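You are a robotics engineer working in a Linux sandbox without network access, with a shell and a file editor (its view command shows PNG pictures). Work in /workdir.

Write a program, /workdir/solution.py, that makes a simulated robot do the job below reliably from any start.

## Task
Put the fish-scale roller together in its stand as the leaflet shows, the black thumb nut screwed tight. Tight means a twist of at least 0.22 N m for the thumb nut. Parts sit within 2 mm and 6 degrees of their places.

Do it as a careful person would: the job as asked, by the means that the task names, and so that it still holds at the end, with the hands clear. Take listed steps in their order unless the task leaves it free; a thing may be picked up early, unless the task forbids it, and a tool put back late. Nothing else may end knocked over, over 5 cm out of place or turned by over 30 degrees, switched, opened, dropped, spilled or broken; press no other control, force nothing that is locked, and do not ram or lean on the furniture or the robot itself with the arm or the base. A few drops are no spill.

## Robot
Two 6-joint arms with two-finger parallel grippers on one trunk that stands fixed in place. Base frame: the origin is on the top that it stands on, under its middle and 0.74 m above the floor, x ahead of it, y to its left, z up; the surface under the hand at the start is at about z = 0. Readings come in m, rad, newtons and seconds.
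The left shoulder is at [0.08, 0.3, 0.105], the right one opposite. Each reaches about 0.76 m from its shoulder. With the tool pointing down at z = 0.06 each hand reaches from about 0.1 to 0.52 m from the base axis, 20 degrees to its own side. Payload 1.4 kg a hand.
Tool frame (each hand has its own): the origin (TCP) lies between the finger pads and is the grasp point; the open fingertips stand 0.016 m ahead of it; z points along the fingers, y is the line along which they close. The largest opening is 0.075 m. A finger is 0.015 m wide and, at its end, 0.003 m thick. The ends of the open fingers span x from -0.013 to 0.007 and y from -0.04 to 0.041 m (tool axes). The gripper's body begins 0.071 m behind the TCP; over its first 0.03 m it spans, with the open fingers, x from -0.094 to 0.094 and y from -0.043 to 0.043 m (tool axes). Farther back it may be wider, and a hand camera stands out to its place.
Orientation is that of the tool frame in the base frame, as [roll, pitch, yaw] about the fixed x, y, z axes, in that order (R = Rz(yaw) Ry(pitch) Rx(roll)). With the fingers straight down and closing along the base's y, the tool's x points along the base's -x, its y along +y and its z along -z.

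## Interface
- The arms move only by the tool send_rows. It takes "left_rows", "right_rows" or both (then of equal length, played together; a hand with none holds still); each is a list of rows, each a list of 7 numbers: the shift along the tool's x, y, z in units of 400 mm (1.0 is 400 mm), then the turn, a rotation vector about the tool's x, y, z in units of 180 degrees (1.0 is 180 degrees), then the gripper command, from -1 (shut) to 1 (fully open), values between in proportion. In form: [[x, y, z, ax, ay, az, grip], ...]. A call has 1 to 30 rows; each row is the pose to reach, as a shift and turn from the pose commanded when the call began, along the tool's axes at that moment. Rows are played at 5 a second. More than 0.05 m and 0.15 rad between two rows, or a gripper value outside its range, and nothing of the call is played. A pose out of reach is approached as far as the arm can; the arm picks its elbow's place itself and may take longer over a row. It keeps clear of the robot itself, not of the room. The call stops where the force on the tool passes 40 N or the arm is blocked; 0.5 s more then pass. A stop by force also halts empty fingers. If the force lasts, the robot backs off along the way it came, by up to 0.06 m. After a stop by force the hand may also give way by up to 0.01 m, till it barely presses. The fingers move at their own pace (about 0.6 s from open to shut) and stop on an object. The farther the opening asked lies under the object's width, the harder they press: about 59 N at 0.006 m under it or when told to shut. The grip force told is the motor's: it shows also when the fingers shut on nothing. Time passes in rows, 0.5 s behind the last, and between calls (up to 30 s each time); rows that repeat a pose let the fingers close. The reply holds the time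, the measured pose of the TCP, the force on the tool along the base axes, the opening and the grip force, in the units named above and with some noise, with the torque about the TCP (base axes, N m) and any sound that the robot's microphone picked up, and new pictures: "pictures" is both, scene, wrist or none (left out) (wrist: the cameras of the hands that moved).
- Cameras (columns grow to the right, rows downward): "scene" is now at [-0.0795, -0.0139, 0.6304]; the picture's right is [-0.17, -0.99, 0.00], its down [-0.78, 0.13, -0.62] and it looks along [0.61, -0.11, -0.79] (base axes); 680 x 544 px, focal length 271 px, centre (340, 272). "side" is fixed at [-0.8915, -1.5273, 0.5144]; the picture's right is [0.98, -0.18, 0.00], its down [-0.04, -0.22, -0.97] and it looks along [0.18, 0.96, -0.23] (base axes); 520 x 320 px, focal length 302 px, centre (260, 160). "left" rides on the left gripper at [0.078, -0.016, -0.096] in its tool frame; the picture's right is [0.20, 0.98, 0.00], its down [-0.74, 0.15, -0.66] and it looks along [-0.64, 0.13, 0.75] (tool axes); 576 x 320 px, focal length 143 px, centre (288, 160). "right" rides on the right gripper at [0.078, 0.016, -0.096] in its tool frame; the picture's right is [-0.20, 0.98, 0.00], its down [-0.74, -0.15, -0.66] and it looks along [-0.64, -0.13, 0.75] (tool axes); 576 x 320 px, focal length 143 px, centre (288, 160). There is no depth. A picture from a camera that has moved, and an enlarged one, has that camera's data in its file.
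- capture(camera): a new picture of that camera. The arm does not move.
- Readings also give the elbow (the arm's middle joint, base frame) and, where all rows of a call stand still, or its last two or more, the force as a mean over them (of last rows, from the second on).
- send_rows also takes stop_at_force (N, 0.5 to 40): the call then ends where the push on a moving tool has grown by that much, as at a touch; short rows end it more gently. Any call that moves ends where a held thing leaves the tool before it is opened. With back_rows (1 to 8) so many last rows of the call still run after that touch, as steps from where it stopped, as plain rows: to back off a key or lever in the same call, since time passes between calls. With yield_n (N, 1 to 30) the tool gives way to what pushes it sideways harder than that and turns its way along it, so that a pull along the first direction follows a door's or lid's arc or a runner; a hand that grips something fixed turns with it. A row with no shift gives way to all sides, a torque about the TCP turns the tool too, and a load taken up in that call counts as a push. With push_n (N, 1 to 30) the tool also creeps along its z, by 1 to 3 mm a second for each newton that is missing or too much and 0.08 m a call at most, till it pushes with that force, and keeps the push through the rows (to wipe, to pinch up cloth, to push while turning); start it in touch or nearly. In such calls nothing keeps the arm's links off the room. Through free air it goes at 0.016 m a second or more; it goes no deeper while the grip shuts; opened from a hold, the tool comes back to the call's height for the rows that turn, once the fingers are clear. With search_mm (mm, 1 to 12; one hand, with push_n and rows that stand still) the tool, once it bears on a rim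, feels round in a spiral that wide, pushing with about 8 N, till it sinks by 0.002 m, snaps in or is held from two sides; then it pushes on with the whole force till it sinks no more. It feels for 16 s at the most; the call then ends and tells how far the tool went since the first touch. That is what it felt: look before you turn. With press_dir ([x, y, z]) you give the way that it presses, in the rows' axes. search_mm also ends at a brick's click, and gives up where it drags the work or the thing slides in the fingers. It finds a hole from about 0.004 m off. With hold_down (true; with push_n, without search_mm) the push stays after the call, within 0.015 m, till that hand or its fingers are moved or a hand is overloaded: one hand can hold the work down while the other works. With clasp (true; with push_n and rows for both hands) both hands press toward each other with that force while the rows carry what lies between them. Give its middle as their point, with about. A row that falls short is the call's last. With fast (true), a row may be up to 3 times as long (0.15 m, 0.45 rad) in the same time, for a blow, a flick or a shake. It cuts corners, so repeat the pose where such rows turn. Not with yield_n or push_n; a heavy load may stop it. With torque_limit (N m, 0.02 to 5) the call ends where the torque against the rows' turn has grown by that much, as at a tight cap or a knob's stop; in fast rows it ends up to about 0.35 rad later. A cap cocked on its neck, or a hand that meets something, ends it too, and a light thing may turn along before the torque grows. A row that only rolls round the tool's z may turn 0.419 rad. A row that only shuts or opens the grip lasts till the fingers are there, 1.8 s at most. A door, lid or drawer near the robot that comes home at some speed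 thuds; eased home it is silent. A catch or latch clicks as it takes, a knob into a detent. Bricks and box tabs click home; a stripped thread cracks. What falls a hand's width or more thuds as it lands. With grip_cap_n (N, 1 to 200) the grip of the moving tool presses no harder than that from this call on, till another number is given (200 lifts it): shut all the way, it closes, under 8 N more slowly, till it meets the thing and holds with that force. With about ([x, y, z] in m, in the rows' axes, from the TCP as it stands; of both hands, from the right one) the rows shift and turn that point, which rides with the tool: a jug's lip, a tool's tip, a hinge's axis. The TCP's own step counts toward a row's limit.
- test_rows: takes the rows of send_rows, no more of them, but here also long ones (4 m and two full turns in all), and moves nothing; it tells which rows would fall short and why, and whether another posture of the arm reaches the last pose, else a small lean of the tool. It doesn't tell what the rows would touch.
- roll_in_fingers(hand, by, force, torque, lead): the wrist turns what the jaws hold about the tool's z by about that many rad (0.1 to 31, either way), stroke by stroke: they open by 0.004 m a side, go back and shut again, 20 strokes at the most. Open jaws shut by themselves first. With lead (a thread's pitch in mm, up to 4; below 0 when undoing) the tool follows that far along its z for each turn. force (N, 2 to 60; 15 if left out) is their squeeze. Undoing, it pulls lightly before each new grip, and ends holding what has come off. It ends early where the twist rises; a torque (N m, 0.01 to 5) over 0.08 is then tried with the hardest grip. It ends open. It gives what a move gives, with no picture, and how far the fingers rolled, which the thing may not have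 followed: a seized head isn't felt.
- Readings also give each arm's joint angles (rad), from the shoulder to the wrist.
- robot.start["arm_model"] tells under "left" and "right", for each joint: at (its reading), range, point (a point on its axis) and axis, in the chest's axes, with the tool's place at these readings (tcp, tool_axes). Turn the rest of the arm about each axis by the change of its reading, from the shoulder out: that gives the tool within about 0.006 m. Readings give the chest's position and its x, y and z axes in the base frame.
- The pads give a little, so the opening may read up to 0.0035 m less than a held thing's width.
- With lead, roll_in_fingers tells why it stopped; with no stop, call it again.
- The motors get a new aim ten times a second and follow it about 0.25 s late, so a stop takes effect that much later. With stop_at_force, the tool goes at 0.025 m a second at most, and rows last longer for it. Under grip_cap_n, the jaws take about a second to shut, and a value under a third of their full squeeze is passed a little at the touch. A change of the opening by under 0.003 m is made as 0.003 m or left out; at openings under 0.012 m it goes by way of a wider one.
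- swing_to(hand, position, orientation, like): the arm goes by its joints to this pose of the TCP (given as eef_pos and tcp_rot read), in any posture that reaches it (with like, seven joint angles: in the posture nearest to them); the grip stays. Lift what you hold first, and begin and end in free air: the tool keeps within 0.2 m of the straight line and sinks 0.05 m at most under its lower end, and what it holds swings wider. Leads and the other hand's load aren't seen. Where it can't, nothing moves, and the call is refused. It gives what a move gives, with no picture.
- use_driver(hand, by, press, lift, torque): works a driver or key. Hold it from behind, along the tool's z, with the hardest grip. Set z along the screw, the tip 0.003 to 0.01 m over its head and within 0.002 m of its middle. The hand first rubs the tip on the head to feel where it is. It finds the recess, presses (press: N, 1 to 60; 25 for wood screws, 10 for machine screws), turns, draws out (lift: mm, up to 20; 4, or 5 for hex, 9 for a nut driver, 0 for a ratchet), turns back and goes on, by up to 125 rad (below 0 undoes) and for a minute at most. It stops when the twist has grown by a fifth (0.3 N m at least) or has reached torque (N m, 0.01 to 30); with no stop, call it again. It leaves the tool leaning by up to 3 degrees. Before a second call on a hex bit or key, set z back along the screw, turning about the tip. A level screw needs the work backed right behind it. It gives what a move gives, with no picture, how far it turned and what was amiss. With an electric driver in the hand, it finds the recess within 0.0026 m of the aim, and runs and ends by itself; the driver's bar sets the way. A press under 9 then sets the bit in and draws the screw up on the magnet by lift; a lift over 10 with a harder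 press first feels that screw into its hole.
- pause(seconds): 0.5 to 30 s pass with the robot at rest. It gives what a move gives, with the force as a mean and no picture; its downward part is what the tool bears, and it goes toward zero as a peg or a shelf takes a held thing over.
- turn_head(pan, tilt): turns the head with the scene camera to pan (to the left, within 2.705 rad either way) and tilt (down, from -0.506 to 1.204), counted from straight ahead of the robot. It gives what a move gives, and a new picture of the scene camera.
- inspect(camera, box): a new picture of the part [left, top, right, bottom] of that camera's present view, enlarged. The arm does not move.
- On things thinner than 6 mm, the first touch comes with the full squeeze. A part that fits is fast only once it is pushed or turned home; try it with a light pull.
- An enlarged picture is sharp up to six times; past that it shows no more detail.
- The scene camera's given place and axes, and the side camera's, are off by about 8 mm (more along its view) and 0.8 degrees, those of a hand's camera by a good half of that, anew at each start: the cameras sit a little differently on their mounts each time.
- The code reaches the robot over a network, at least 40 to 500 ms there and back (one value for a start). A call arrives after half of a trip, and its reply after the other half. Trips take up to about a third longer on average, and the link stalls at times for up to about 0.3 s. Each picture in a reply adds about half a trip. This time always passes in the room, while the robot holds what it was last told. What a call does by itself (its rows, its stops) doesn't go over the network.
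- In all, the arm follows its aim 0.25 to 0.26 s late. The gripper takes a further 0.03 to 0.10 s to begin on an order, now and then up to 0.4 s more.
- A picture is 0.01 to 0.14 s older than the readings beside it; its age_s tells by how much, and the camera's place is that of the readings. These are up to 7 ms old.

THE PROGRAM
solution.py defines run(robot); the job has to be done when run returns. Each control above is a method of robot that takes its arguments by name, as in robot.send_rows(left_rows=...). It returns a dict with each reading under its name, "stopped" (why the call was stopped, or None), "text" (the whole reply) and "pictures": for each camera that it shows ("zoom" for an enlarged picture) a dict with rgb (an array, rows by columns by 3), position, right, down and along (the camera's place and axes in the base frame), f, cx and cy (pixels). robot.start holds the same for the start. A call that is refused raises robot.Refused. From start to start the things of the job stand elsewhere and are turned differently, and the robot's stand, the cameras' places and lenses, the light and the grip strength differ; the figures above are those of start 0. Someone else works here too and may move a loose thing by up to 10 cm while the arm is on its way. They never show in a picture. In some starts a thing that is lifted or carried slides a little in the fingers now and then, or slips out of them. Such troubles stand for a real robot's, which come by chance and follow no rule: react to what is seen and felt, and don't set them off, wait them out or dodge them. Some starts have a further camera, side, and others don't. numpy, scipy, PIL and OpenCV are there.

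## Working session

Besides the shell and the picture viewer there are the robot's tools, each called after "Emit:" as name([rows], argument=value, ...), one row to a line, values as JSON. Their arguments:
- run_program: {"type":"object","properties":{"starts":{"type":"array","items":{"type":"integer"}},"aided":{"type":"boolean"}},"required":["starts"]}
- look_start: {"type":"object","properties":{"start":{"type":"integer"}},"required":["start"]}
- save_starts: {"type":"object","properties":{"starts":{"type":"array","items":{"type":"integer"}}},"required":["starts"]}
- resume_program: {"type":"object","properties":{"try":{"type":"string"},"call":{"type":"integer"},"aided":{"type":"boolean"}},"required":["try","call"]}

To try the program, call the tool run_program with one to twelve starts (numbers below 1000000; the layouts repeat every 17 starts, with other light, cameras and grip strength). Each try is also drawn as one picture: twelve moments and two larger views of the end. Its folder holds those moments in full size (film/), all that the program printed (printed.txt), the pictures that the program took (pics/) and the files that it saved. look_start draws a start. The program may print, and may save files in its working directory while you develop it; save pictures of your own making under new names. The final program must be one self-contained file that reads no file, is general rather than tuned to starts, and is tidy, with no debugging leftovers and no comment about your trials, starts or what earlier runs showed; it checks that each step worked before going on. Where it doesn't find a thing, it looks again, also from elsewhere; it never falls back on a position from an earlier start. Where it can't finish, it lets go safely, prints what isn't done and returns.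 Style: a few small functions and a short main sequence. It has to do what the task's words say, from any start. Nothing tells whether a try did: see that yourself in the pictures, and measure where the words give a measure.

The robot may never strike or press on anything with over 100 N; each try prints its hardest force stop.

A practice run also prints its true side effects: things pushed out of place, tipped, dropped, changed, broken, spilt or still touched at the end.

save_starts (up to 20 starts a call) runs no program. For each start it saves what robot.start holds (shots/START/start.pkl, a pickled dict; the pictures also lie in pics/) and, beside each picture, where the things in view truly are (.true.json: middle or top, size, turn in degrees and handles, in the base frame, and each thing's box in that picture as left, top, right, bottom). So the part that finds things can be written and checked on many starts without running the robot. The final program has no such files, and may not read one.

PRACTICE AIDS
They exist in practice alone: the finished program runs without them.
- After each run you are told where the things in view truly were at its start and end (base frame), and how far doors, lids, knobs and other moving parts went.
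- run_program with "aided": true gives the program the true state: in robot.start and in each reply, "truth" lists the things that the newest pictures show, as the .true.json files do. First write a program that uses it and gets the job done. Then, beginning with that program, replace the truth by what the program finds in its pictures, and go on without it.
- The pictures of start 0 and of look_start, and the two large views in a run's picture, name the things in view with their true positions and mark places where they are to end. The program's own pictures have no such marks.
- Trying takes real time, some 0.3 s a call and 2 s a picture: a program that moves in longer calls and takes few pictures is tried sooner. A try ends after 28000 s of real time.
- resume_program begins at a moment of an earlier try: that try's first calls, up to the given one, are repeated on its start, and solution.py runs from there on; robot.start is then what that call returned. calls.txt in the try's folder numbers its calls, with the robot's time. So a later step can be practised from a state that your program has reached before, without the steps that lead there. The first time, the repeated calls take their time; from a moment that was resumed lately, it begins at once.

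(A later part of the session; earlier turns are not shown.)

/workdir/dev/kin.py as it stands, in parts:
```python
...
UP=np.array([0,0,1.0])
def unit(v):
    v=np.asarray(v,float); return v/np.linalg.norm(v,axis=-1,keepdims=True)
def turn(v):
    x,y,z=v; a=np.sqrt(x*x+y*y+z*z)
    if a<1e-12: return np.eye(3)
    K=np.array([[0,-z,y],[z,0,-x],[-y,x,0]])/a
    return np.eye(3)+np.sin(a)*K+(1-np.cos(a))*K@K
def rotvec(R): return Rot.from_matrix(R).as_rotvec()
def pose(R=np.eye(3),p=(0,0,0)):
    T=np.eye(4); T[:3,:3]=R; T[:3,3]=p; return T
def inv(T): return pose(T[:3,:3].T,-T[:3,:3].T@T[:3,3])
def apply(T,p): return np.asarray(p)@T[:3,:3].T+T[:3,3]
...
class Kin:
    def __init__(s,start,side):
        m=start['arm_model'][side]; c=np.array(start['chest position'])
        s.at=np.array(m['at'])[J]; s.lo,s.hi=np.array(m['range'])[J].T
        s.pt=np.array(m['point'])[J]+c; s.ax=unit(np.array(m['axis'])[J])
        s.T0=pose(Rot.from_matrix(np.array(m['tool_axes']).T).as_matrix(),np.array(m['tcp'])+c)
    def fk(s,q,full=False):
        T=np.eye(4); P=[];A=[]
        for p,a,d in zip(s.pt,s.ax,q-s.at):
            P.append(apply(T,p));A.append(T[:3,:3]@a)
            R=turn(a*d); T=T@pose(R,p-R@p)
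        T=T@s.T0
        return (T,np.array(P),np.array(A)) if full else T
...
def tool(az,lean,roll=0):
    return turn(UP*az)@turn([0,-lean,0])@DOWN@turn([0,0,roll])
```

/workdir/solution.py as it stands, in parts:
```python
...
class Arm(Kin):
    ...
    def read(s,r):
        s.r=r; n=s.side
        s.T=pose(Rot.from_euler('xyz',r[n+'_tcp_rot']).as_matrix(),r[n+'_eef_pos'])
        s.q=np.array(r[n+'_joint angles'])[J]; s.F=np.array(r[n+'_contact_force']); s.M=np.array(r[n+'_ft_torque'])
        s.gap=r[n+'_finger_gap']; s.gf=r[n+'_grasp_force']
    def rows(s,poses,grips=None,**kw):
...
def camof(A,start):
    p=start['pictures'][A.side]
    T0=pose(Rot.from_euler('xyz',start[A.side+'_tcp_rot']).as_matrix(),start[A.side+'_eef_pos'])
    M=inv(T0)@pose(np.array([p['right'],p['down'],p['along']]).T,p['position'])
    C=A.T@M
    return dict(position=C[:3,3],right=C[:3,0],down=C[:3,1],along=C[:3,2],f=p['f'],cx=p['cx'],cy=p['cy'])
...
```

View /workdir/pics/a.png

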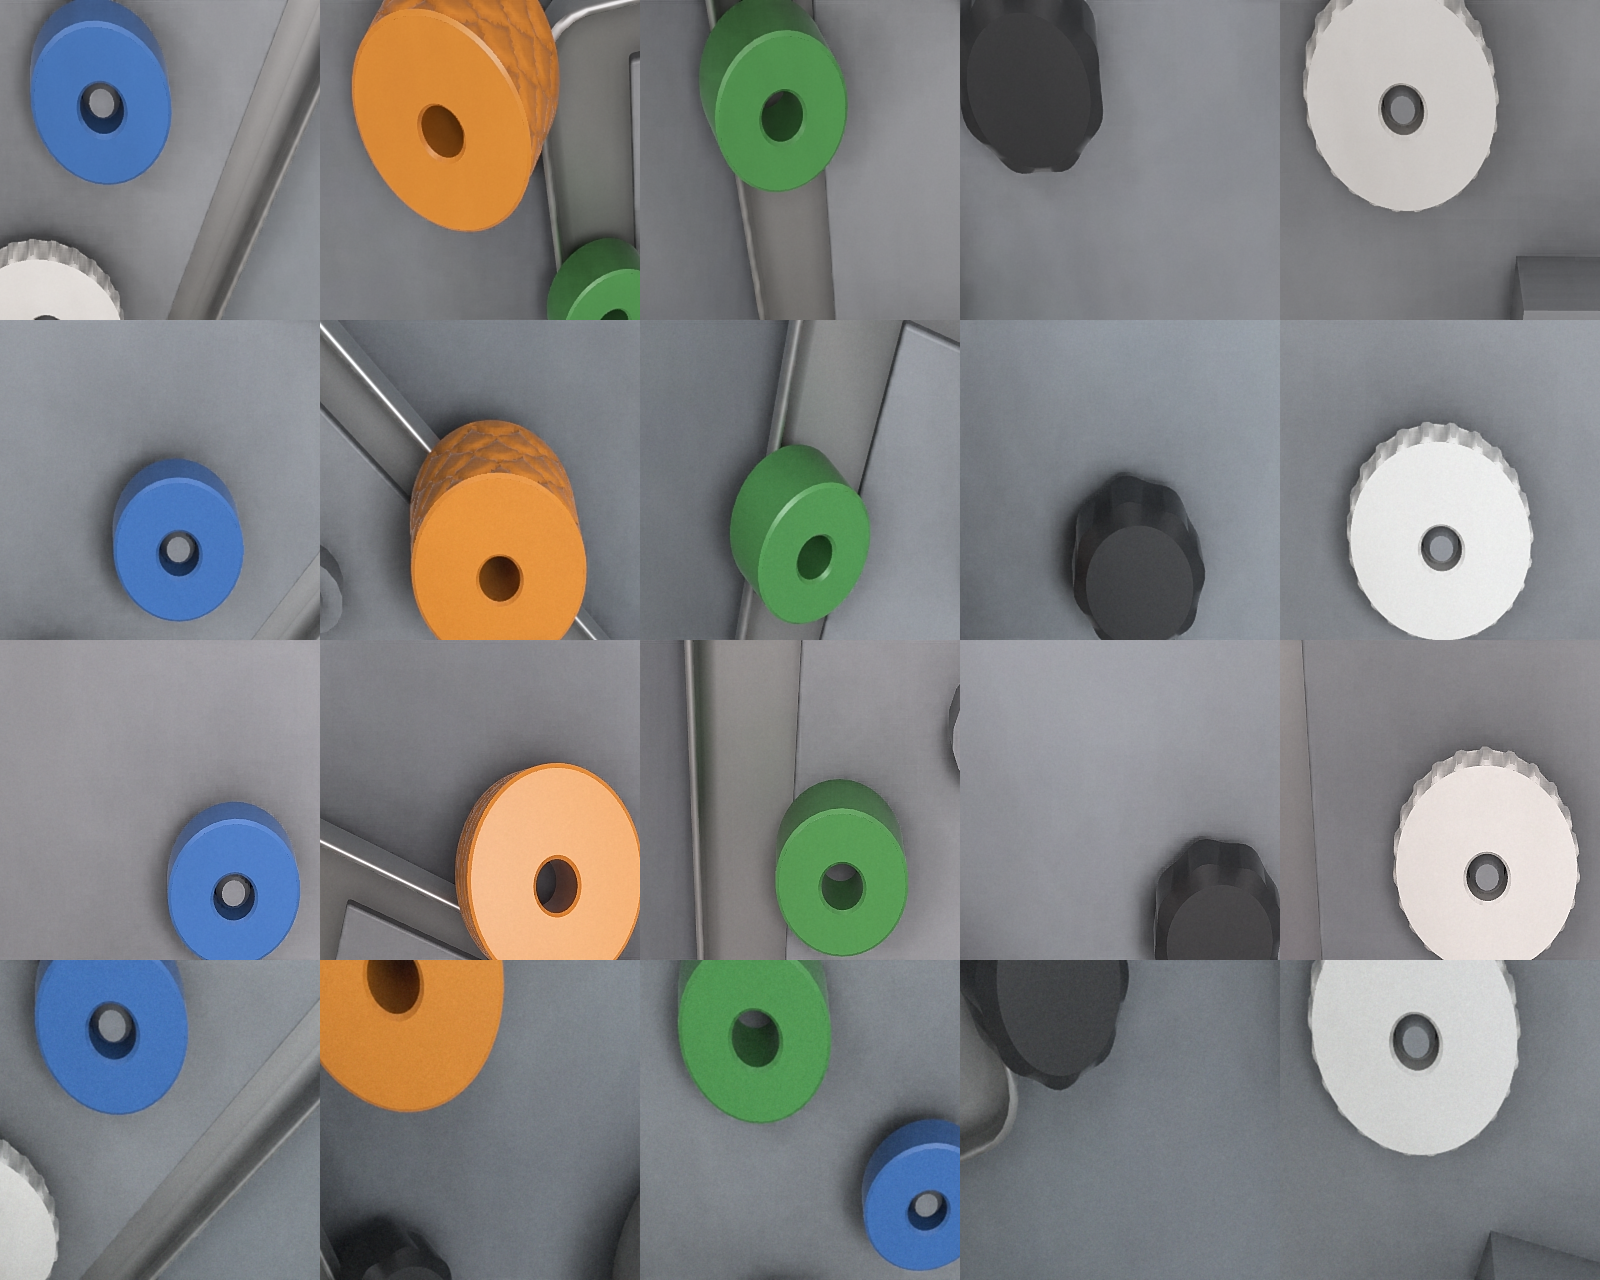

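View /workdir/pics/b.png

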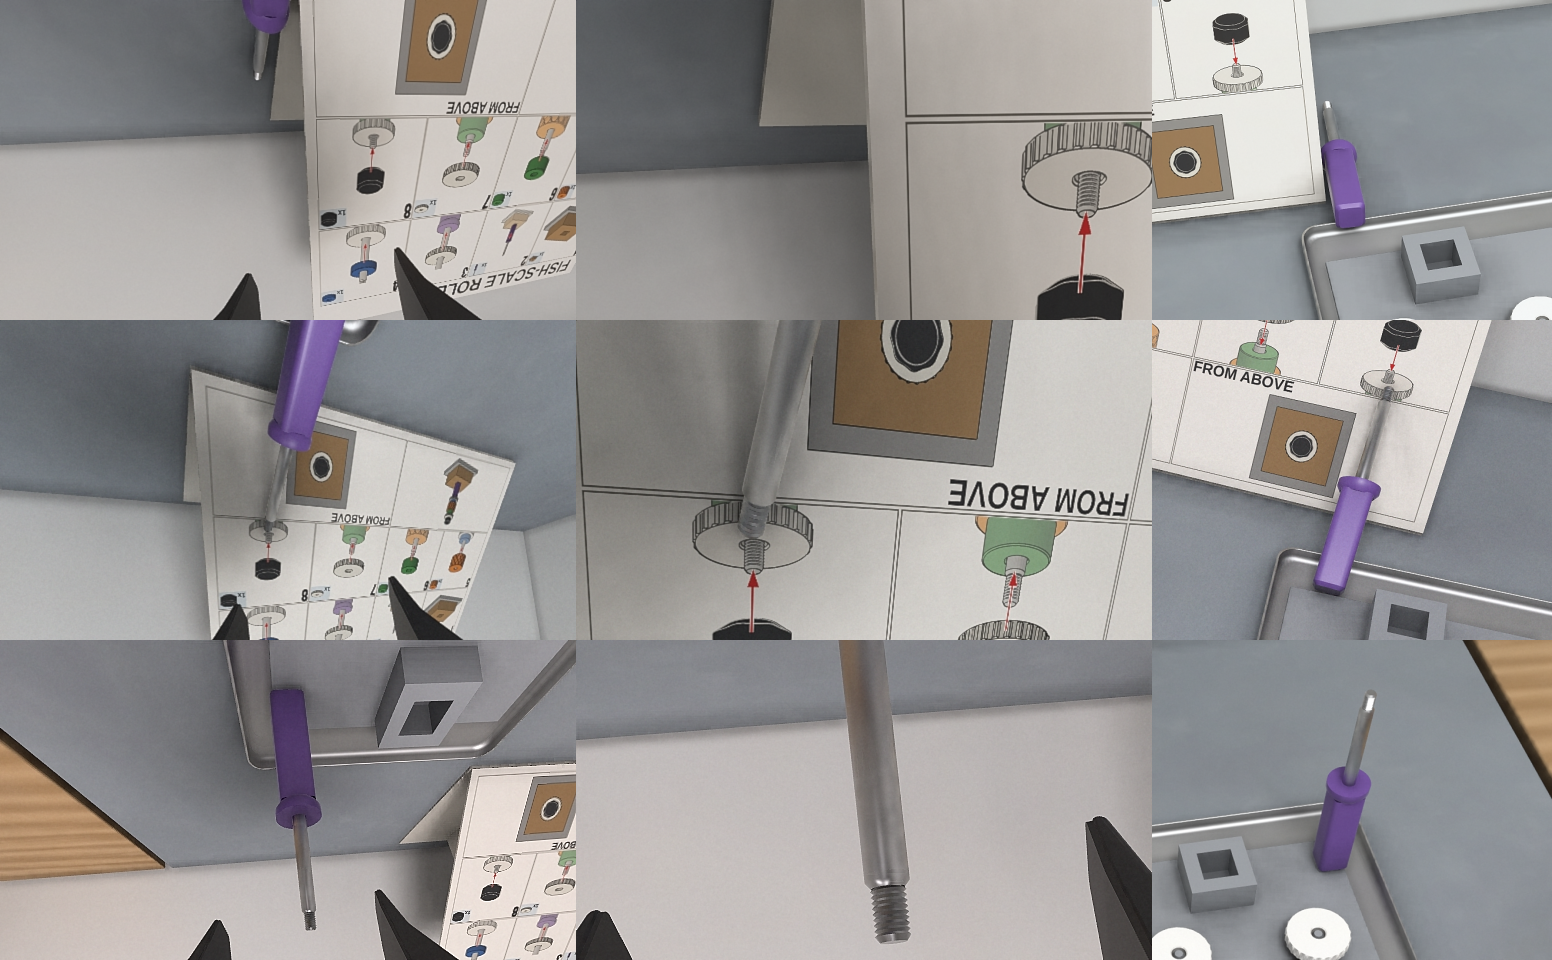

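```bash
cd /workdir/dev; cat > vis.py <<'EOF'
import cv2
from scipy.spatial import ConvexHull
from kin import *
MM=1e-3
class View:
    def __init__(s,p,T=None):
        s.rgb=np.ascontiguousarray(p['rgb']); s.f=p['f']; s.c=np.array([p['cx'],p['cy']])-0.5
        s.T=pose(Rot.from_matrix(np.array([p['right'],p['down'],p['along']]).T).as_matrix(),p['position']) if T is None else T
        s.lab=cv2.GaussianBlur(cv2.cvtColor(s.rgb.astype(np.float32)/255,cv2.COLOR_RGB2Lab),(0,0),0.7)
        s.size=np.array(s.rgb.shape[1::-1])
    def pix(s,Y): return Y[...,:2]/np.maximum(Y[...,2:],1e-3)*s.f+s.c
    def project(s,X): return s.pix(apply(inv(s.T),X))
    def ray(s,uv):
        d=(np.asarray(uv,float)-s.c)/s.f
        return np.concatenate([d,np.ones_like(d[...,:1])],-1)@s.T[:3,:3].T
    def ground(s,uv,z):
        d=s.ray(uv); return s.T[:3,3]+d*(z-s.T[2,3])/d[...,2:]
    def at(s,uv,img=None):
        uv=np.asarray(uv,np.float32); m=uv.reshape(-1,uv.shape[-2],2)
        o=cv2.remap(s.lab if img is None else img,m[...,0],m[...,1],cv2.INTER_LINEAR,borderMode=cv2.BORDER_REPLICATE)
        return o.reshape(*uv.shape[:-1],-1)
def circle(r,z,n=48,c=(0,0)):
    a=np.arange(n)*2*np.pi/n
    return np.c_[c[0]+r*np.cos(a),c[1]+r*np.sin(a),np.full(n,z)]*MM
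def rect(a,b,z,r=0,c=(0,0)):
    k=np.array([[1,1],[-1,1],[-1,-1],[1,-1]]); t=np.linspace(0,np.pi/2,4 if r else 1)
    P=np.concatenate([k[i]*[a-r,b-r]+r*np.c_[np.cos(t+i*np.pi/2),np.sin(t+i*np.pi/2)] for i in range(4)])
    return np.c_[P+c,np.full(len(P),z)]*MM
def loop(P): return np.stack([P,np.roll(P,-1,0)],1)
class Solid:
    def __init__(s,*rings):
        s.V=np.concatenate(rings); s.planes=np.unique(np.round(ConvexHull(s.V).equations,7),axis=0)
    def blocks(s,eye,X,slack=0.25*MM):
        e=s.planes[:,:3]@eye+s.planes[:,3]+slack; d=(X-eye)@s.planes[:,:3].T
        t=-e/np.where(abs(d)<1e-12,1e-12,d)
        return np.where(d<0,t,0).max(1)<np.where(d>=0,t,1).min(1).clip(max=1)
def rod(r,z0,z1,ch=0,n=48,c=(0,0)):
    return Solid(circle(r-ch,z0,n,c),circle(r,z0+ch,n,c),circle(r,z1-ch,n,c),circle(r-ch,z1,n,c))
def box(a,b,z0,z1,r=0,c=(0,0)): return Solid(rect(a,b,z0,r,c),rect(a,b,z1,r,c))
class Shape:
    def __init__(s,solids,creases=(),hidden=()):
        s.solids=solids; s.creases=list(creases); s.hidden=list(hidden)
    def edges(s,view,T,screens=(),gap=5):
        M=inv(view.T)@T; eye=inv(M)[:3,3]; segs=[]
        for so in s.solids:
            i=cv2.convexHull(view.pix(apply(M,so.V)).astype(np.float32),returnPoints=False)[:,0]
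            segs.append(loop(so.V[i]))
        segs+=s.creases
        g=np.concatenate([np.full(len(x),i) for i,x in enumerate(segs)]); S=np.concatenate(segs)
        uv=view.pix(apply(M,S)); d=uv[:,1]-uv[:,0]; ln=np.linalg.norm(d,axis=1).clip(1e-6,1500); cum=np.cumsum(ln)
        a=np.arange(gap/2,cum[-1],max(gap,cum[-1]/900)); i=np.searchsorted(cum,a); f=1-(cum[i]-a)/ln[i]
        X=S[i,0]+(S[i,1]-S[i,0])*f[:,None]; n=unit(d[i][:,::-1]*[1,-1]+1e-9); Y=apply(M,X); uv=view.pix(Y)
        ok=(uv>3).all(1)&(uv<view.size-4).all(1)&(Y[:,2]>0.01)
        for so in s.solids+s.hidden: ok[ok]=~so.blocks(eye,X[ok])
        for so,P in screens: ok[ok]=~so.blocks(apply(inv(P),view.T[:3,3]),apply(inv(P)@T,X[ok]),-1*MM)
        return X[ok],uv[ok],n[ok],g[i][ok]
WEIGHT=np.array([1,1.5,1.5],np.float32)
def nearest_edges(view,uv,n,reach):
    k=np.arange(-reach-1,reach+1.01,0.5); t=n[:,::-1]*[1,-1]
    pr=sum(view.at(uv[:,None]+k[:,None]*n[:,None]+j*t[:,None]) for j in(-1.2,0,1.2))/3
    g=np.linalg.norm((pr[:,2:]-pr[:,:-2])*WEIGHT,axis=2); k=k[1:-1]
    peak=(g[:,1:-1]>=g[:,:-2])&(g[:,1:-1]>=g[:,2:])
    j=(peak*np.sqrt(g[:,1:-1])*np.exp(-0.7*(k[1:-1]/reach)**2)).argmax(1)+1; r=np.arange(len(j))
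    a,b,c=g[r,j-1],g[r,j],g[r,j+1]
    off=k[j]+0.25*np.clip((c-a)/np.maximum(2*b-a-c,1e-6),-1,1)
    return off,np.clip((b-0.6)/3,0,1)*peak.any(1)
def jac(view,T,X,n):
    M=inv(view.T)@T; Y=apply(M,X)
    g=(np.c_[n,-(n*Y[:,:2]).sum(1)/Y[:,2]]*view.f/Y[:,2:])@M[:3,:3]
    return np.c_[np.cross(X,g),g]
def moved(T,x): return T@pose(turn(x[:3]),x[3:])
def offset(A,B):
    D=inv(A)@B; return np.r_[rotvec(D[:3,:3]),D[:3,3]]
def fit(shape,views,T,reaches=(10,6,3,2),sig=(0.2,0.2,0.2,0.02,0.02,0.02),screens=(),T0=None):
    T0=T if T0 is None else T0; P=np.diag(1/np.square(sig))
    for reach in reaches:
        Js,ds,ws=[],[],[]
        for v in views:
            X,uv,n,_=shape.edges(v,T,screens)
            if len(X)<8: continue
            d,w=nearest_edges(v,uv,n,reach); Js.append(jac(v,T,X,n)); ds.append(d); ws.append(w)
        if not Js: return T,0,P
        Jm,d,w=map(np.concatenate,(Js,ds,ws)); x=np.zeros(6); x0=offset(T0,T)
        for sc in np.geomspace(reach/1.5,max(0.5,reach/5),6):
            u=w/(1+((d-Jm@x)/sc)**2)**2/(4*sc*sc); H=Jm.T@(Jm*u[:,None])
            x=np.linalg.solve(H+P,Jm.T@(u*d)-P@x0)
        T=moved(T,x)
    return T,np.mean((abs(d-Jm@x)<1)*(w>0.2)),H
def slide(shape,view,T,span,screens=()):
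    X,uv,n,_=shape.edges(view,T,screens,gap=7)
    if len(X)<8: return T,0
    depth=apply(inv(view.T)@T,X)[:,2].mean(); R=span*view.f/depth; st=max(1,R/22)
    L=cv2.GaussianBlur(view.lab,(0,0),st*0.8)*WEIGHT
    G=np.dstack([cv2.Sobel(L,-1,1,0),cv2.Sobel(L,-1,0,1)])*st/8
    k=np.arange(-R,R+.1,st); D=np.stack(np.meshgrid(k,k),-1).reshape(-1,2)
    g=view.at(uv[None]+D[:,None],G); gx,gy=g[...,:3],g[...,3:]
    a=np.linalg.norm(gx*n[:,:1]+gy*n[:,1:],axis=2); b=np.linalg.norm(gy*n[:,:1]-gx*n[:,1:],axis=2)
    sc=(np.maximum(a-1.5*b,0)/(a+1.0)).mean(1); j=sc.argmax()
    N=T.copy(); N[:3,3]+=view.T[:3,:2]@D[j]*depth/view.f
    return N,sc[j]
def draw(view,items,scale=1,screens=()):
    im=cv2.resize(view.rgb,None,fx=scale,fy=scale,interpolation=cv2.INTER_CUBIC)
    for shape,T,col in items:
        for u in shape.edges(view,T,screens)[1]: cv2.circle(im,tuple(np.round(((u+0.5)*scale-0.5)*16).astype(int)),10,col,-1,cv2.LINE_AA,4)
    return im
STAND=Shape([box(50,50,-37,0)],[loop(rect(50,50,0)),loop(rect(12.45,12.45,0))])
STAND_TOP=Shape([],[loop(rect(50,50,0)),loop(rect(12.45,12.45,0))])
EOF
cat > t3.py <<'EOF'
from vis import *
import pickle,sys,json
from PIL import Image
np.set_printoptions(precision=2,suppress=True,linewidth=170)
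for run in sys.argv[1:]:
  st=int(run.split('start')[1])
  L=[l for l in pickle.load(open(f'../runs/{run}/log.pkl','rb')) if l['tag'] in('stand','roller stand')]
  t=[o for o in json.load(open(f'../shots/{st}/pics/000_scene.true.json'))['things'] if o['name']=='roller stand'][0]
  S=pose(turn(UP*np.radians(t['yaw'])),[*t['centre'][:2],0.045]); out=[]; tiles=[]
  print(run)
  for l in L:
    v=View(l['zoom']); T,sc=slide(STAND,v,S,0.04)
    T,q,H=fit(STAND,[v],T,(16,10,6,3,2)); T,q,H=fit(STAND_TOP,[v],T,(2,2))
    Ct=S@inv(T)@v.T; C=v.T
    if l['side']!='scene':
        Tt=Ct@inv(C)@l['T']
        if st==12: print(l['side'],l['q'],'%.2f %.2f'%(sc,q),'dtcp',(Tt[:3,3]-l['T'][:3,3])*1000,'drot',np.degrees(rotvec(Ct[:3,:3]@C[:3,:3].T)))
        out.append(dict(side=l['side'],q=l['q'],C=C,Ct=Ct,T=l['T'],cmd=l['cmd'],F=l['F'],M=l['M'],qual=q,H=H,S=S,Sc=inv(v.T)@T))
    else: print('scene %.2f %.2f'%(sc,q),(Ct[:3,3]-C[:3,3])*1000,np.degrees(rotvec(Ct[:3,:3]@C[:3,:3].T)))
  print([round(o['qual'],2) for o in out])
  pickle.dump(out,open(f'fit_{run}.pkl','wb'))
EOF
time python3 t3.py 004_start3 004_start8 004_start12 004_start16
```

```text
004_start3
scene 0.78 1.00 [-14.75  -2.92  11.82] [-0.35  0.06 -0.52]
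[np.float64(1.0), np.float64(0.63), np.float64(0.99), np.float64(0.81), np.float64(0.38), np.float64(0.99), np.float64(0.99), np.float64(0.68), np.float64(0.68), np.float64(0.68), np.float64(0.67), np.float64(0.87), np.float64(0.82), np.float64(0.97), np.float64(1.0), np.float64(1.0), np.float64(1.0), np.float64(1.0), np.float64(0.67), np.float64(0.95), np.float64(0.62), np.float64(0.55), np.float64(0.16), np.float64(0.8), np.float64(0.34)]
004_start8
scene 0.82 1.00 [  8.55   2.08 -14.55] [ 0.53 -0.66 -0.48]
[np.float64(0.99), np.float64(0.75), np.float64(1.0), np.float64(0.73), np.float64(0.97), np.float64(0.98), np.float64(0.98), np.float64(1.0), np.float64(0.99), np.float64(1.0), np.float64(0.99), np.float64(0.55), np.float64(0.75), np.float64(1.0), np.float64(0.99), np.float64(0.99), np.float64(0.13), np.float64(0.94), np.float64(1.0), np.float64(0.1), np.float64(0.46), np.float64(0.35), np.float64(0.34), np.float64(0.99), np.float64(1.0)]
004_start12
left [ 0.69 -0.26  1.96  1.15  1.56 -0.01] 0.78 1.00 dtcp [ 3.36  2.72 -6.9 ] drot [2.2  1.94 2.57]
left [ 0.7  -0.01  1.83  1.31  1.56 -0.01] 0.73 0.95 dtcp [ 4.06  2.71 -5.3 ] drot [2.61 1.25 2.34]
left [ 0.83 -0.04  1.86  1.32  1.57 -0.76] 0.69 0.91 dtcp [ 0.46  5.24 -6.23] drot [3.47 1.57 2.26]
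left [ 0.57 -0.03  1.86  1.32  1.57  0.75] 0.54 0.77 dtcp [11.86  9.74 -7.63] drot [-0.08  3.54  2.11]
left [ 0.76 -0.8   2.52  0.66  1.59  0.04] 0.71 0.99 dtcp [ 5.68  1.4  -9.59] drot [1.42 2.81 2.14]
left [ 1.14 -0.62  2.45  0.68  2.21  0.05] 0.62 1.00 dtcp [ 9.29  3.61 -7.69] drot [1.1  0.81 1.98]
left [ 0.25 -0.64  2.46  0.65  0.93  0.02] 0.66 1.00 dtcp [ 4.1  -3.62 -6.67] drot [0.81 4.32 1.58]
left [ 0.68 -0.24  1.71  1.34  1.56  0.01] 0.75 1.00 dtcp [ 3.    2.24 -6.92] drot [2.06 2.08 2.51]
left [ 0.64 -0.24  1.71  1.36  1.56  0.02] 0.77 1.00 dtcp [ 2.61  0.58 -7.22] drot [2.11 2.18 2.2 ]
left [ 0.68 -0.23  1.7   1.36  1.56  0.02] 0.76 1.00 dtcp [ 3.06  2.47 -7.01] drot [2.15 2.06 2.5 ]
left [ 0.68 -0.25  1.83  1.25  1.56  0.02] 0.77 1.00 dtcp [ 3.01  1.84 -7.12] drot [2.23 2.   2.43]
left [0.8  0.21 1.85 1.4  1.55 0.01] 0.65 0.86 dtcp [ 5.16  4.17 -4.13] drot [3.4  0.12 2.02]
left [ 0.69 -0.02  1.66  1.45  1.56  0.01] 0.82 1.00 dtcp [ 3.02  1.72 -5.92] drot [2.85 1.57 2.2 ]
left [ 0.77 -0.04  1.66  1.46  1.56 -0.48] 0.75 0.82 dtcp [10.71 -4.45 -7.66] drot [6.37 5.26 2.41]
left [ 0.59 -0.04  1.66  1.46  1.56  0.51] 0.80 1.00 dtcp [ 6.24  3.43 -6.21] drot [2.33 1.65 2.1 ]
right [0.6  0.05 1.43 1.16 1.58 0.01] 0.71 1.00 dtcp [  5.07  -5.47 -10.54] drot [-3.88  3.13  2.2 ]
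right [ 0.7   0.04  1.47  1.15  1.61 -0.7 ] 0.56 0.87 dtcp [  3.52  -4.8  -12.94] drot [-4.35  2.84  2.21]
right [ 1.    0.07  1.41  1.17  1.58 -0.01] 0.55 1.00 dtcp [  8.87  -9.48 -12.47] drot [-5.35  1.31  2.29]
right [ 1.13  0.19  1.67  1.06  1.57 -0.  ] 0.40 0.61 dtcp [  7.89 -23.15   4.09] drot [-6.55  2.62  2.89]
right [ 1.13  0.21  1.76  1.16  1.56 -0.43] 0.59 0.78 dtcp [  8.8  -11.21  -5.62] drot [-4.59  1.64  2.52]
right [1.   0.23 1.75 1.16 1.57 0.43] 0.43 0.62 dtcp [ 10.9 -12.   -4.5] drot [-4.18  2.49  2.78]
right [ 1.1  -0.07  2.08  1.14  1.57  0.01] 0.39 0.43 dtcp [-8.51 10.46  3.78] drot [ 0.59  3.36 -0.85]
right [ 0.9  -0.33  2.27  1.19  1.57 -0.8 ] 0.25 0.19 dtcp [ 36.7  -18.75 -21.12] drot [1.68 1.91 8.57]
right [ 1.14 -0.61  2.41  0.75  1.56 -0.01] 0.58 0.81 dtcp [ 11.83 -10.39 -14.57] drot [-5.35  0.51  2.31]
right [ 1.06 -0.06  2.06  0.83  1.56 -0.02] 0.32 0.48 dtcp [  3.14 -32.27   4.22] drot [-6.11  2.56  3.76]
scene 0.84 1.00 [ 1.42  0.3  -8.34] [-0.18  0.53 -0.45]
[np.float64(1.0), np.float64(0.95), np.float64(0.91), np.float64(0.77), np.float64(0.99), np.float64(1.0), np.float64(1.0), np.float64(1.0), np.float64(1.0), np.float64(1.0), np.float64(1.0), np.float64(0.86), np.float64(1.0), np.float64(0.82), np.float64(1.0), np.float64(1.0), np.float64(0.87), np.float64(1.0), np.float64(0.61), np.float64(0.78), np.float64(0.62), np.float64(0.43), np.float64(0.19), np.float64(0.81), np.float64(0.48)]
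004_start16
scene 0.84 1.00 [-4.05 -0.19  0.88] [-0.78 -0.42  0.06]
[np.float64(1.0), np.float64(1.0), np.float64(0.93), np.float64(0.99), np.float64(1.0), np.float64(0.99), np.float64(1.0), np.float64(1.0), np.float64(1.0), np.float64(1.0), np.float64(1.0), np.float64(0.86), np.float64(0.99), np.float64(1.0), np.float64(1.0), np.float64(0.99), np.float64(0.99), np.float64(1.0), np.float64(0.77), np.float64(0.91), np.float64(0.39), np.float64(0.99), np.float64(0.81), np.float64(1.0), np.float64(0.76)]
real	0m7.318s
user	0m7.259s
sys	0m0.644s
```

```bash
cd /workdir/dev; cat > t4.py <<'EOF'
from vis import *
import pickle,sys
from scipy.optimize import least_squares
np.set_printoptions(precision=2,suppress=True,linewidth=170)
for run in sys.argv[1:]:
  st=int(run.split('start')[1]); s=pickle.load(open(f'../shots/{st}/start.pkl','rb'))
  D=pickle.load(open(f'fit_{run}.pkl','rb'))
  for side in('left',):
    k=Kin(s,side); A=[d for d in D if d['side']==side]
    for i,d in enumerate(A): d['dq']=d['q']-A[i-1]['q'] if i else d['q']-k.at
    A=[d for d in A if d['qual']>0.93]
    def grav(q):
        T,P,Ax=k.fk(q,True)
        ms=[(1.2,(P[1]+P[2])/2,1),(1.0,(P[2]+P[3])/2,2),(0.45,P[3]*.3+P[4]*.7,3),(0.4,P[5],4),(0.8,apply(T,[0.01,0,-0.1]),5)]
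        return np.array([sum(np.cross(c-P[j],[0,0,-9.81*m])@Ax[j] for m,c,l in ms if l>=j) for j in range(6)])
    for d in A: d['g']=grav(d['q'])
    for mode in(0,1,2):
      def res(x,show=False):
        R=[]
        for d in A:
            dq=x[:6].copy()
            if mode>=1: dq+=x[15:21]*d['g']
            if mode>=2: dq[0]+=x[21]*np.sign(d['dq'][0]); dq[5]+=x[22]*np.sign(d['dq'][5]); dq[4]+=x[23]*np.tanh(d['g'][4]/0.05)
            T=k.fk(d['q']+dq)@inv(k.fk(d['q']))@d['T']; C=moved(T@inv(d['T'])@d['C'],x[6:12])
            S=moved(d['S'],np.r_[0,0,x[12],x[13],x[14],0])
            e=offset(C@d['Sc'],S); 
            Cm=S@inv(d['Sc']); e=np.r_[np.degrees(rotvec(Cm[:3,:3]@C[:3,:3].T)),(apply(Cm@inv(d['C']),d['T'][:3,3])-apply(C@inv(d['C']),d['T'][:3,3]))*1000]
            if show: print('    ',d['q'],e)
            R.append(e/[.1,.1,.1,.4,.4,.4])
        pr=x/np.r_[[0.05]*6,[0.008]*3,[0.004]*3,0.006,0.0004,0.0004,[0.01]*6,[0.01]*3]
        return np.r_[np.concatenate(R),pr]
      o=least_squares(res,np.zeros(24),x_scale=0.01); x=o.x
      r=o.fun[:-24].reshape(-1,6)*[.1,.1,.1,.4,.4,.4]
      print(run,side,mode,len(A),'off',np.degrees(x[:6]),'mount',np.degrees(x[6:9]),x[9:12]*1000,'comp',np.degrees(x[15:21]),'back',np.degrees(x[21:]),'rms',r.std(0))
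    if st==12: res(x,True)
EOF
python3 t4.py 004_start3 004_start8 004_start12 004_start16
```

```text
004_start3 left 0 6 off [ 0.25 -0.37  0.65 -0.62  0.79 -1.18] mount [-0.05  0.43  0.52] [ -2.81   3.37 -10.8 ] comp [0. 0. 0. 0. 0. 0.] back [0. 0. 0.] rms [0.23 0.3  0.25 0.64 0.57 0.59]
004_start3 left 1 6 off [ 0.21 -0.71  0.93 -0.69  0.8  -1.24] mount [-0.12  0.38  0.5 ] [ -3.11   4.3  -10.31] comp [ 0.    0.04  0.    0.33 -0.9  -0.67] back [0. 0. 0.] rms [0.1  0.26 0.25 0.51 0.19 0.55]
004_start3 left 2 6 off [ 0.21 -0.77  0.65 -0.81  0.8  -1.28] mount [0.01 0.4  0.52] [ -3.07   4.21 -10.68] comp [ 0.    0.06  0.05  0.27 -1.23 -0.13] back [-0.   -0.27  0.14] rms [0.11 0.23 0.14 0.56 0.14 0.54]
004_start8 left 0 11 off [-0.71  0.24  0.03  0.6  -0.91  1.5 ] mount [-0.38  0.08 -0.17] [ 5.2  -2.4  -2.39] comp [0. 0. 0. 0. 0. 0.] back [0. 0. 0.] rms [0.05 0.06 0.15 0.3  0.61 0.5 ]
004_start8 left 1 11 off [-0.74  0.21 -3.61  1.06 -0.92  1.49] mount [-0.4   0.08 -0.16] [ 5.1  -3.61 -1.28] comp [-0.    0.06  0.55 -0.25  0.01  0.23] back [0. 0. 0.] rms [0.05 0.08 0.15 0.34 0.52 0.27]
004_start8 left 2 11 off [-0.67  0.25 -2.93  0.89 -0.89  1.46] mount [-0.36  0.07 -0.18] [ 4.98 -2.86 -1.39] comp [ 0.    0.04  0.47 -0.27  0.07 -0.35] back [-0.14 -0.04  0.06] rms [0.06 0.09 0.06 0.42 0.22 0.25]
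004_start12 left 0 11 off [-1.09  0.45  0.09  2.05  1.58  2.61] mount [ 0.44 -0.26 -0.19] [-4.31 -0.02  6.72] comp [0. 0. 0. 0. 0. 0.] back [0. 0. 0.] rms [0.09 0.09 0.14 0.9  0.72 0.86]
004_start12 left 1 11 off [-1.06  0.75 -5.52  2.82  1.48  2.59] mount [ 0.35 -0.21 -0.15] [-4.   -2.8   8.95] comp [-0.    0.09  0.8  -0.16  0.    0.65] back [0. 0. 0.] rms [0.12 0.11 0.14 0.78 0.54 0.48]
004_start12 left 2 11 off [-1.06  0.71 -5.08  2.8   1.47  2.57] mount [ 0.29 -0.22 -0.17] [-4.25 -2.15  9.2 ] comp [ 0.    0.07  0.75 -0.17  0.06  0.48] back [-0.11  0.    0.04] rms [0.12 0.11 0.12 0.78 0.35 0.47]
     [ 0.69 -0.26  1.96  1.15  1.56 -0.01] [-0.02 -0.09  0.09  0.15  0.25  0.46]
     [ 0.7  -0.01  1.83  1.31  1.56 -0.01] [-0.1  -0.16  0.09  1.51 -0.28  0.52]
     [ 0.76 -0.8   2.52  0.66  1.59  0.04] [-0.12 -0.06 -0.23  0.72 -0.25 -0.25]
     [ 1.14 -0.62  2.45  0.68  2.21  0.05] [-0.07 -0.15 -0.18  0.14  0.16 -0.86]
     [ 0.25 -0.64  2.46  0.65  0.93  0.02] [-0.14 -0.15 -0.12  0.66 -0.03 -0.46]
     [ 0.68 -0.24  1.71  1.34  1.56  0.01] [ 0.03  0.09  0.02 -1.    0.25 -0.08]
     [ 0.64 -0.24  1.71  1.36  1.56  0.02] [ 0.14  0.18 -0.08 -0.92 -0.72 -0.57]
     [ 0.68 -0.23  1.7   1.36  1.56  0.02] [ 0.09  0.11  0.01 -0.96  0.46 -0.27]
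     [ 0.68 -0.25  1.83  1.25  1.56  0.02] [ 0.11 -0.04  0.16 -0.16  0.3   0.09]
     [ 0.69 -0.02  1.66  1.45  1.56  0.01] [ 0.25  0.08  0.1   0.72 -0.46  0.18]
     [ 0.59 -0.04  1.66  1.46  1.56  0.51] [ 0.01  0.03  0.01  0.46 -0.14  0.69]
004_start16 left 0 14 off [-0.81 -0.01  0.68 -0.38 -2.17  1.82] mount [-0.43  0.25 -0.02] [ 3.6  -0.73  1.36] comp [0. 0. 0. 0. 0. 0.] back [0. 0. 0.] rms [0.11 0.13 0.31 1.06 0.81 0.97]
004_start16 left 1 14 off [-0.81 -0.8   4.27 -0.55 -2.17  1.87] mount [-0.44  0.22  0.02] [ 3.64 -0.27  1.26] comp [-0.    0.06 -0.56  0.93  0.18  0.36] back [0. 0. 0.] rms [0.12 0.12 0.31 0.96 0.67 0.65]
004_start16 left 2 14 off [-0.8  -0.84  4.57 -0.64 -2.17  1.86] mount [-0.42  0.22  0.02] [3.49 0.22 1.32] comp [-0.    0.05 -0.59  0.91  0.44  0.12] back [-0.09  0.   -0.04] rms [0.13 0.12 0.3  0.97 0.62 0.64]
```

```bash
cd /workdir/dev; cat > arm0.py <<'EOF'
import pickle
from scipy.optimize import least_squares
np.set_printoptions(precision=2,suppress=True,linewidth=170)
LOG=[]
def place(p): return pose(Rot.from_matrix(np.array([p['right'],p['down'],p['along']]).T).as_matrix(),p['position'])
class Arm(Kin):
    def __init__(s,robot,side):
        super().__init__(robot.start,side); s.robot=robot; s.side=side; s.grip=1.0
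        s.bias=np.zeros(6); s.shift=np.zeros(6)
        s.read(robot.start); s.cmd=s.q.copy(); s.mount=inv(s.fk(s.q))@place(robot.start['pictures'][side]); s.f=robot.start['pictures'][side]['f']
        s.home=np.array([0,np.pi/6,np.pi*5/12,np.pi*5/12,np.pi/2,0]); s.H,s.P,s.A=s.fk(s.home,True)
        s.W=np.array([s.P[5,0],s.P[5,1],s.P[4,2]])
    def solve(s,T):
        T=np.asarray(T); sh=T.shape[:-2]; T=T.reshape(-1,4,4)
        R=T[:,:3,:3]@s.H[:3,:3].T; W=T[:,:3,3]+R@(s.W-s.H[:3,3])-s.P[0]
        az=np.arctan2(W[:,1],W[:,0]); e=(Rot.from_rotvec(-az[:,None]*UP)*Rot.from_matrix(R)).as_euler('YXZ')
        c=lambda p:p[...,2]+1j*p[...,0]
        w=W[:,2]+1j*np.hypot(W[:,0],W[:,1])-c(s.P[1]-s.P[0])-c(s.W-s.P[3])*np.exp(1j*e[:,0])
        a,b=c(s.P[2]-s.P[1]),c(s.P[3]-s.P[2]); k=(abs(w)**2-abs(a)**2-abs(b)**2)/(2*abs(a*b))
        q3=np.arccos(k.clip(-1,1))-np.angle(b/a); q2=np.angle(w/(a+b*np.exp(1j*q3)))
        q=s.home+np.c_[az*s.A[0,2],q2,q3,e[:,0]-q2-q3,e[:,1]*s.A[4,0],e[:,2]*s.A[5,2]]-s.bias
        room=np.minimum(np.minimum(q-s.lo,s.hi-q).min(1),(0.985-k)*2)
        return q.reshape(*sh,6),room.reshape(sh)
    def read(s,r):
        s.r=r; n=s.side
        s.Tr=pose(Rot.from_euler('xyz',r[n+'_tcp_rot']).as_matrix(),r[n+'_eef_pos'])
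        s.q=np.array(r[n+'_joint angles'])[J]; s.F=np.array(r[n+'_contact_force']); s.M=np.array(r[n+'_ft_torque'])
        s.gap=r[n+'_finger_gap']; s.gf=r[n+'_grasp_force']
    @property
    def T(s): return s.fk(s.q+s.bias)
    @property
    def cam(s): return moved(s.T@s.mount,s.shift)
    def rows(s,qs,grips=None,**kw):
        I=inv(s.fk(s.cmd)); rows=[]
        for i,q in enumerate(qs):
            D=I@s.fk(q); g=s.grip if grips is None else grips[i]
            rows.append([*(D[:3,3]/0.4),*(rotvec(D[:3,:3])/np.pi),g])
        r=s.robot.send_rows(**{s.side+'_rows':[[float(x) for x in row] for row in rows]},**kw)
        s.cmd=np.array(qs[-1]); s.grip=rows[-1][6]; s.read(r)
        if r['stopped']: print('STOPPED',r['stopped'])
        return r
    def goq(s,q,hold=0,**kw):
        d=abs(q-s.cmd); n=int(np.ceil(max(d.sum()/0.14,(d@[.6,.6,.5,.25,.17,.05])/0.04,1)))
        qs=list(np.linspace(s.cmd,q,n+1)[1:])+[q]*hold
        for i in range(0,len(qs),30): r=s.rows(qs[i:i+30],**kw)
        return r
    def go(s,T,**kw):
        q,room=s.solve(T)
        if room<0: print('unreachable',s.side,T[:3,3],q); return
        return s.goq(q,**kw)
    def sync(s):
        T=s.fk(s.cmd); s.read(s.robot.swing_to(hand=s.side,position=T[:3,3].tolist(),orientation=Rot.from_matrix(T[:3,:3]).as_euler('xyz').tolist()))
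    def at_(s,p,lean,roll=0,side=0):
        d=np.array(p)-s.pt[0]; az=np.arctan2(d[1],d[0])
        return pose(turn(UP*az)@turn([side,0,0])@tool(0,lean,roll),p)
    def look(s,X,rad): return zoom(s.robot,s.side,s.cam,s.f,np.array([576,320]),X,rad)
def zoom(robot,name,C,f,size,X,rad):
    Y=apply(inv(C),X); uv=Y[:2]/Y[2]*f+size/2
    h=size*np.clip(2*rad*f/Y[2]/size[1],1/6,1)/2; uv=np.clip(uv,h,size-h)
    p=robot.inspect(camera=name,box=[int(round(x)) for x in (*(uv-h),*(uv+h))])['pictures']['zoom']
    v=View(p,C); v.raw=p; return v
def truth(r,name): return [t for t in r['truth'] if t['name']==name]
def keep(tag,v,**k): LOG.append(dict(tag=tag,p=v.raw,C=v.T,**k))
class Rig:
    def __init__(s,robot):
        s.robot=robot; s.L=Arm(robot,'left'); s.R=Arm(robot,'right'); s.shift=np.zeros(6); s.obs=[]
        p=robot.start['pictures']['scene']; s.head=place(p); s.f=p['f']
    def look(s,X,rad): return zoom(s.robot,'scene',s.cam,s.f,np.array([680,544]),X,rad)
    @property
    def cam(s): return moved(s.head,s.shift)
    def sight(s,eye):
        v=eye.look(s.S[:3,3],0.1); best=(0,)
        T,_=slide(STAND,v,s.S,0.05)
        for R in((16,10,6,3,2),(30,20,12,6,3,2)):
            U,q,H=fit(STAND,[v],T,R); U,q,H=fit(STAND_TOP,[v],U,(3,2,2))
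            if q>best[0]: best=(q,U,H)
        q,U,H=best
        print('sight',getattr(eye,'side','scene'),round(q,2),offset(s.S,U)*([57.3]*3+[1000]*3))
        if q>0.9:
            cov=np.linalg.inv(H+np.eye(6))+np.diag(np.square([0.002]*3+[0.0006]*3))
            s.obs.append((eye,getattr(eye,'q',None),inv(v.T)@U,np.linalg.inv(np.linalg.cholesky(cov)))); s.adjust()
    def adjust(s):
        sig=np.r_[([0.012,0.012,0.015,0.03,0.03,0.03]+[0.007]*3+[0.003,0.003,0.007])*2,[0.012]*3,0.006,0.006,0.012,1,1,1]
        def put(x):
            x=x*sig; s.L.bias,s.L.shift,s.R.bias,s.R.shift,s.shift=x[:30].reshape(5,6)
            s.S=pose(turn(UP*x[30]),[x[31],x[32],0.045])
        def res(x):
            put(x); r=[x[:30]]
            for eye,q,M,W in s.obs:
                C=s.cam if q is None else moved(eye.fk(q+eye.bias)@eye.mount,eye.shift)
                r.append(W@offset(C@M,s.S))
            return np.concatenate(r)
        o=least_squares(res,np.r_[np.r_[s.L.bias,s.L.shift,s.R.bias,s.R.shift,s.shift]/sig[:30],rotvec(s.S[:3,:3])[2],s.S[:2,3]],method='lm'); put(o.x); s.cost=o.cost
    def calibrate(s):
        t=truth(s.robot.start,'roller stand')[0]; s.S=pose(turn(UP*np.radians(t['yaw'])),[*t['centre'][:2],0.045])
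        L,R=s.L,s.R; L.sync(); R.sync(); s.sight(s)
        for lean,roll,side,dz in [(0.35,0,0,0.15),(0.1,0.9,0,0.12),(0.1,-0.9,0,0.12),(-0.1,0,0,0.1),(0.8,0,0.5,0.1),(0.8,0,-0.5,0.1),(0.8,0,0,0.09)]:
            L.go(L.at_(s.S[:3,3]+[0,0,dz],lean,roll,side)); s.sight(L)
        L.go(L.at_([0.2,0.45,0.2],0.35)); R.go(R.at_([0.3,-0.3,0.21],0.5))
        d=unit(np.r_[(s.S[:3,3]-R.pt[0])[:2],0])
        for lean,roll,side,back in [(0.5,0,0,0.1),(0.6,0.7,0,0.08),(0.6,-0.7,0,0.08),(0.9,0,0.4,0.08),(0.9,0,-0.4,0.08),(0.5,0,0,0.2)]:
            p=R.pt[0]+d*min(0.45,np.linalg.norm((s.S[:3,3]-R.pt[0])[:2])-back); p[2]=0.2
            R.go(R.at_(p,lean,roll,side)); s.sight(R)
        print('cost',s.cost,len(s.obs),'stand',s.S[:3,3]*1000,np.degrees(rotvec(s.S[:3,:3])),t['centre'],t['yaw'])
        for A in (L,R): print(A.side,np.degrees(A.bias),np.degrees(A.shift[:3]),A.shift[3:]*1000)
        print('scene',np.degrees(s.shift[:3]),s.shift[3:]*1000)
def settle(A,q,tag=''):
    for i in range(7):
        e=q-A.q; T=A.fk(q); E=A.fk(A.q)
        print('  settle',tag,i,'err',(E[:3,3]-T[:3,3])*1000,'e',e*1000,'lag',(A.cmd-A.q)*1000)
        if i==6: break
        A.rows([A.cmd+e])
EOF
cat > e3.py <<'EOF'
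def run(robot):
    g=Rig(robot); g.calibrate(); L,R=g.L,g.R
    for A in (R,L):
        A.go(A.at_([0.27,A.pt[0,1]*0.9,0.12],0.0))
        for gr in (1,0,-0.9):
            A.grip=gr; A.goq(A.cmd,hold=3)
            keep('own',A.look(apply(A.T,[0,0,-0.005]),0.045),side=A.side,T=A.T,gap=A.gap)
        A.grip=1; A.goq(A.cmd,hold=3)
    R.go(R.at_([0.2,-0.45,0.2],0.4))
    eye=g.cam[:3,3]
    for A,p in((L,np.array([0.36,0.1,0.22])),):
      for axis in ([0,1,0],[0,-1,0],[1,0,0],[-1,0,0]):
        best=None; d=unit(eye-p)
        R0=Rot.align_vectors([d],[axis])[0].as_matrix()
        for a in np.arange(0,6.28,0.1):
            Rm=turn(d*a)@R0; T=pose(Rm,p-Rm@[0,0,-0.05]); q,room=A.solve(T)
            if Rm[2,2]<0.1 and (best is None or room>best[0]): best=(room,T)
        print(axis,best[0])
        if best[0]>0:
            A.go(A.at_([0.3,0.2,0.25],0.6)); A.go(best[1]); keep('side',g.look(p,0.12),T=A.T,axis=axis,gap=A.gap)
            keep('sidez',g.look(A.T[:3,3],0.04),T=A.T,axis=axis,gap=A.gap)
    for i,(dx,dy,dz) in enumerate([(0,0,0),(0.02,0,-0.02),(0,0.02,0.02),(0.003,-0.002,0)]):
        q,_=L.solve(L.at_(g.S[:3,3]+[dx,dy,0.16+dz],0.4)); L.goq(q); settle(L,q,i)
    pickle.dump(LOG,open('log.pkl','wb'))
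EOF
cat kin.py <(grep -v "^from kin" vis.py) arm0.py e3.py > ../solution.py; cat > t5.py <<'EOF'
import sys; sys.path.insert(0,'..')
from solution import *
class Rb: start=pickle.load(open('../shots/0/start.pkl','rb'))
for side in('left','right'):
    A=Arm(Rb,side); print(A.H,A.P,A.A,A.W,sep='\n')
    for i in range(5):
        q=A.home+np.random.uniform(-.5,.5,6); print(abs(A.solve(A.fk(q))[0]-q).max().round(5),end=' ')
D=pickle.load(open('fit_004_start12.pkl','rb'))
s=pickle.load(open('../shots/12/start.pkl','rb'))
print(np.array([offset(Kin(s,d['side']).fk(d['q']),d['T'])*1000 for d in D]).std(0))
EOF
python3 t5.py 2>&1 | tail -22
```

```text
 [-0.  1. -0.]
 [ 1. -0. -0.]
 [ 0.  0.  1.]]
[0.46 0.3  0.25]
3e-05 3e-05 4e-05 3e-05 4e-05 [[-1.   -0.   -0.    0.42]
 [-0.    1.   -0.   -0.3 ]
 [ 0.   -0.   -1.    0.09]
 [ 0.    0.    0.    1.  ]]
[[ 0.06 -0.3   0.06]
 [ 0.08 -0.3   0.1 ]
 [ 0.21 -0.3   0.33]
 [ 0.46 -0.3   0.33]
 [ 0.5  -0.3   0.25]
 [ 0.46 -0.3   0.22]]
[[ 0.  0.  1.]
 [-0.  1.  0.]
 [-0.  1. -0.]
 [-0.  1.  0.]
 [-1. -0.  0.]
 [-0. -0. -1.]]
[ 0.46 -0.3   0.25]
8e-05 8e-05 6e-05 6e-05 7e-05 [1.08 1.   1.03 0.25 0.18 0.24]
```

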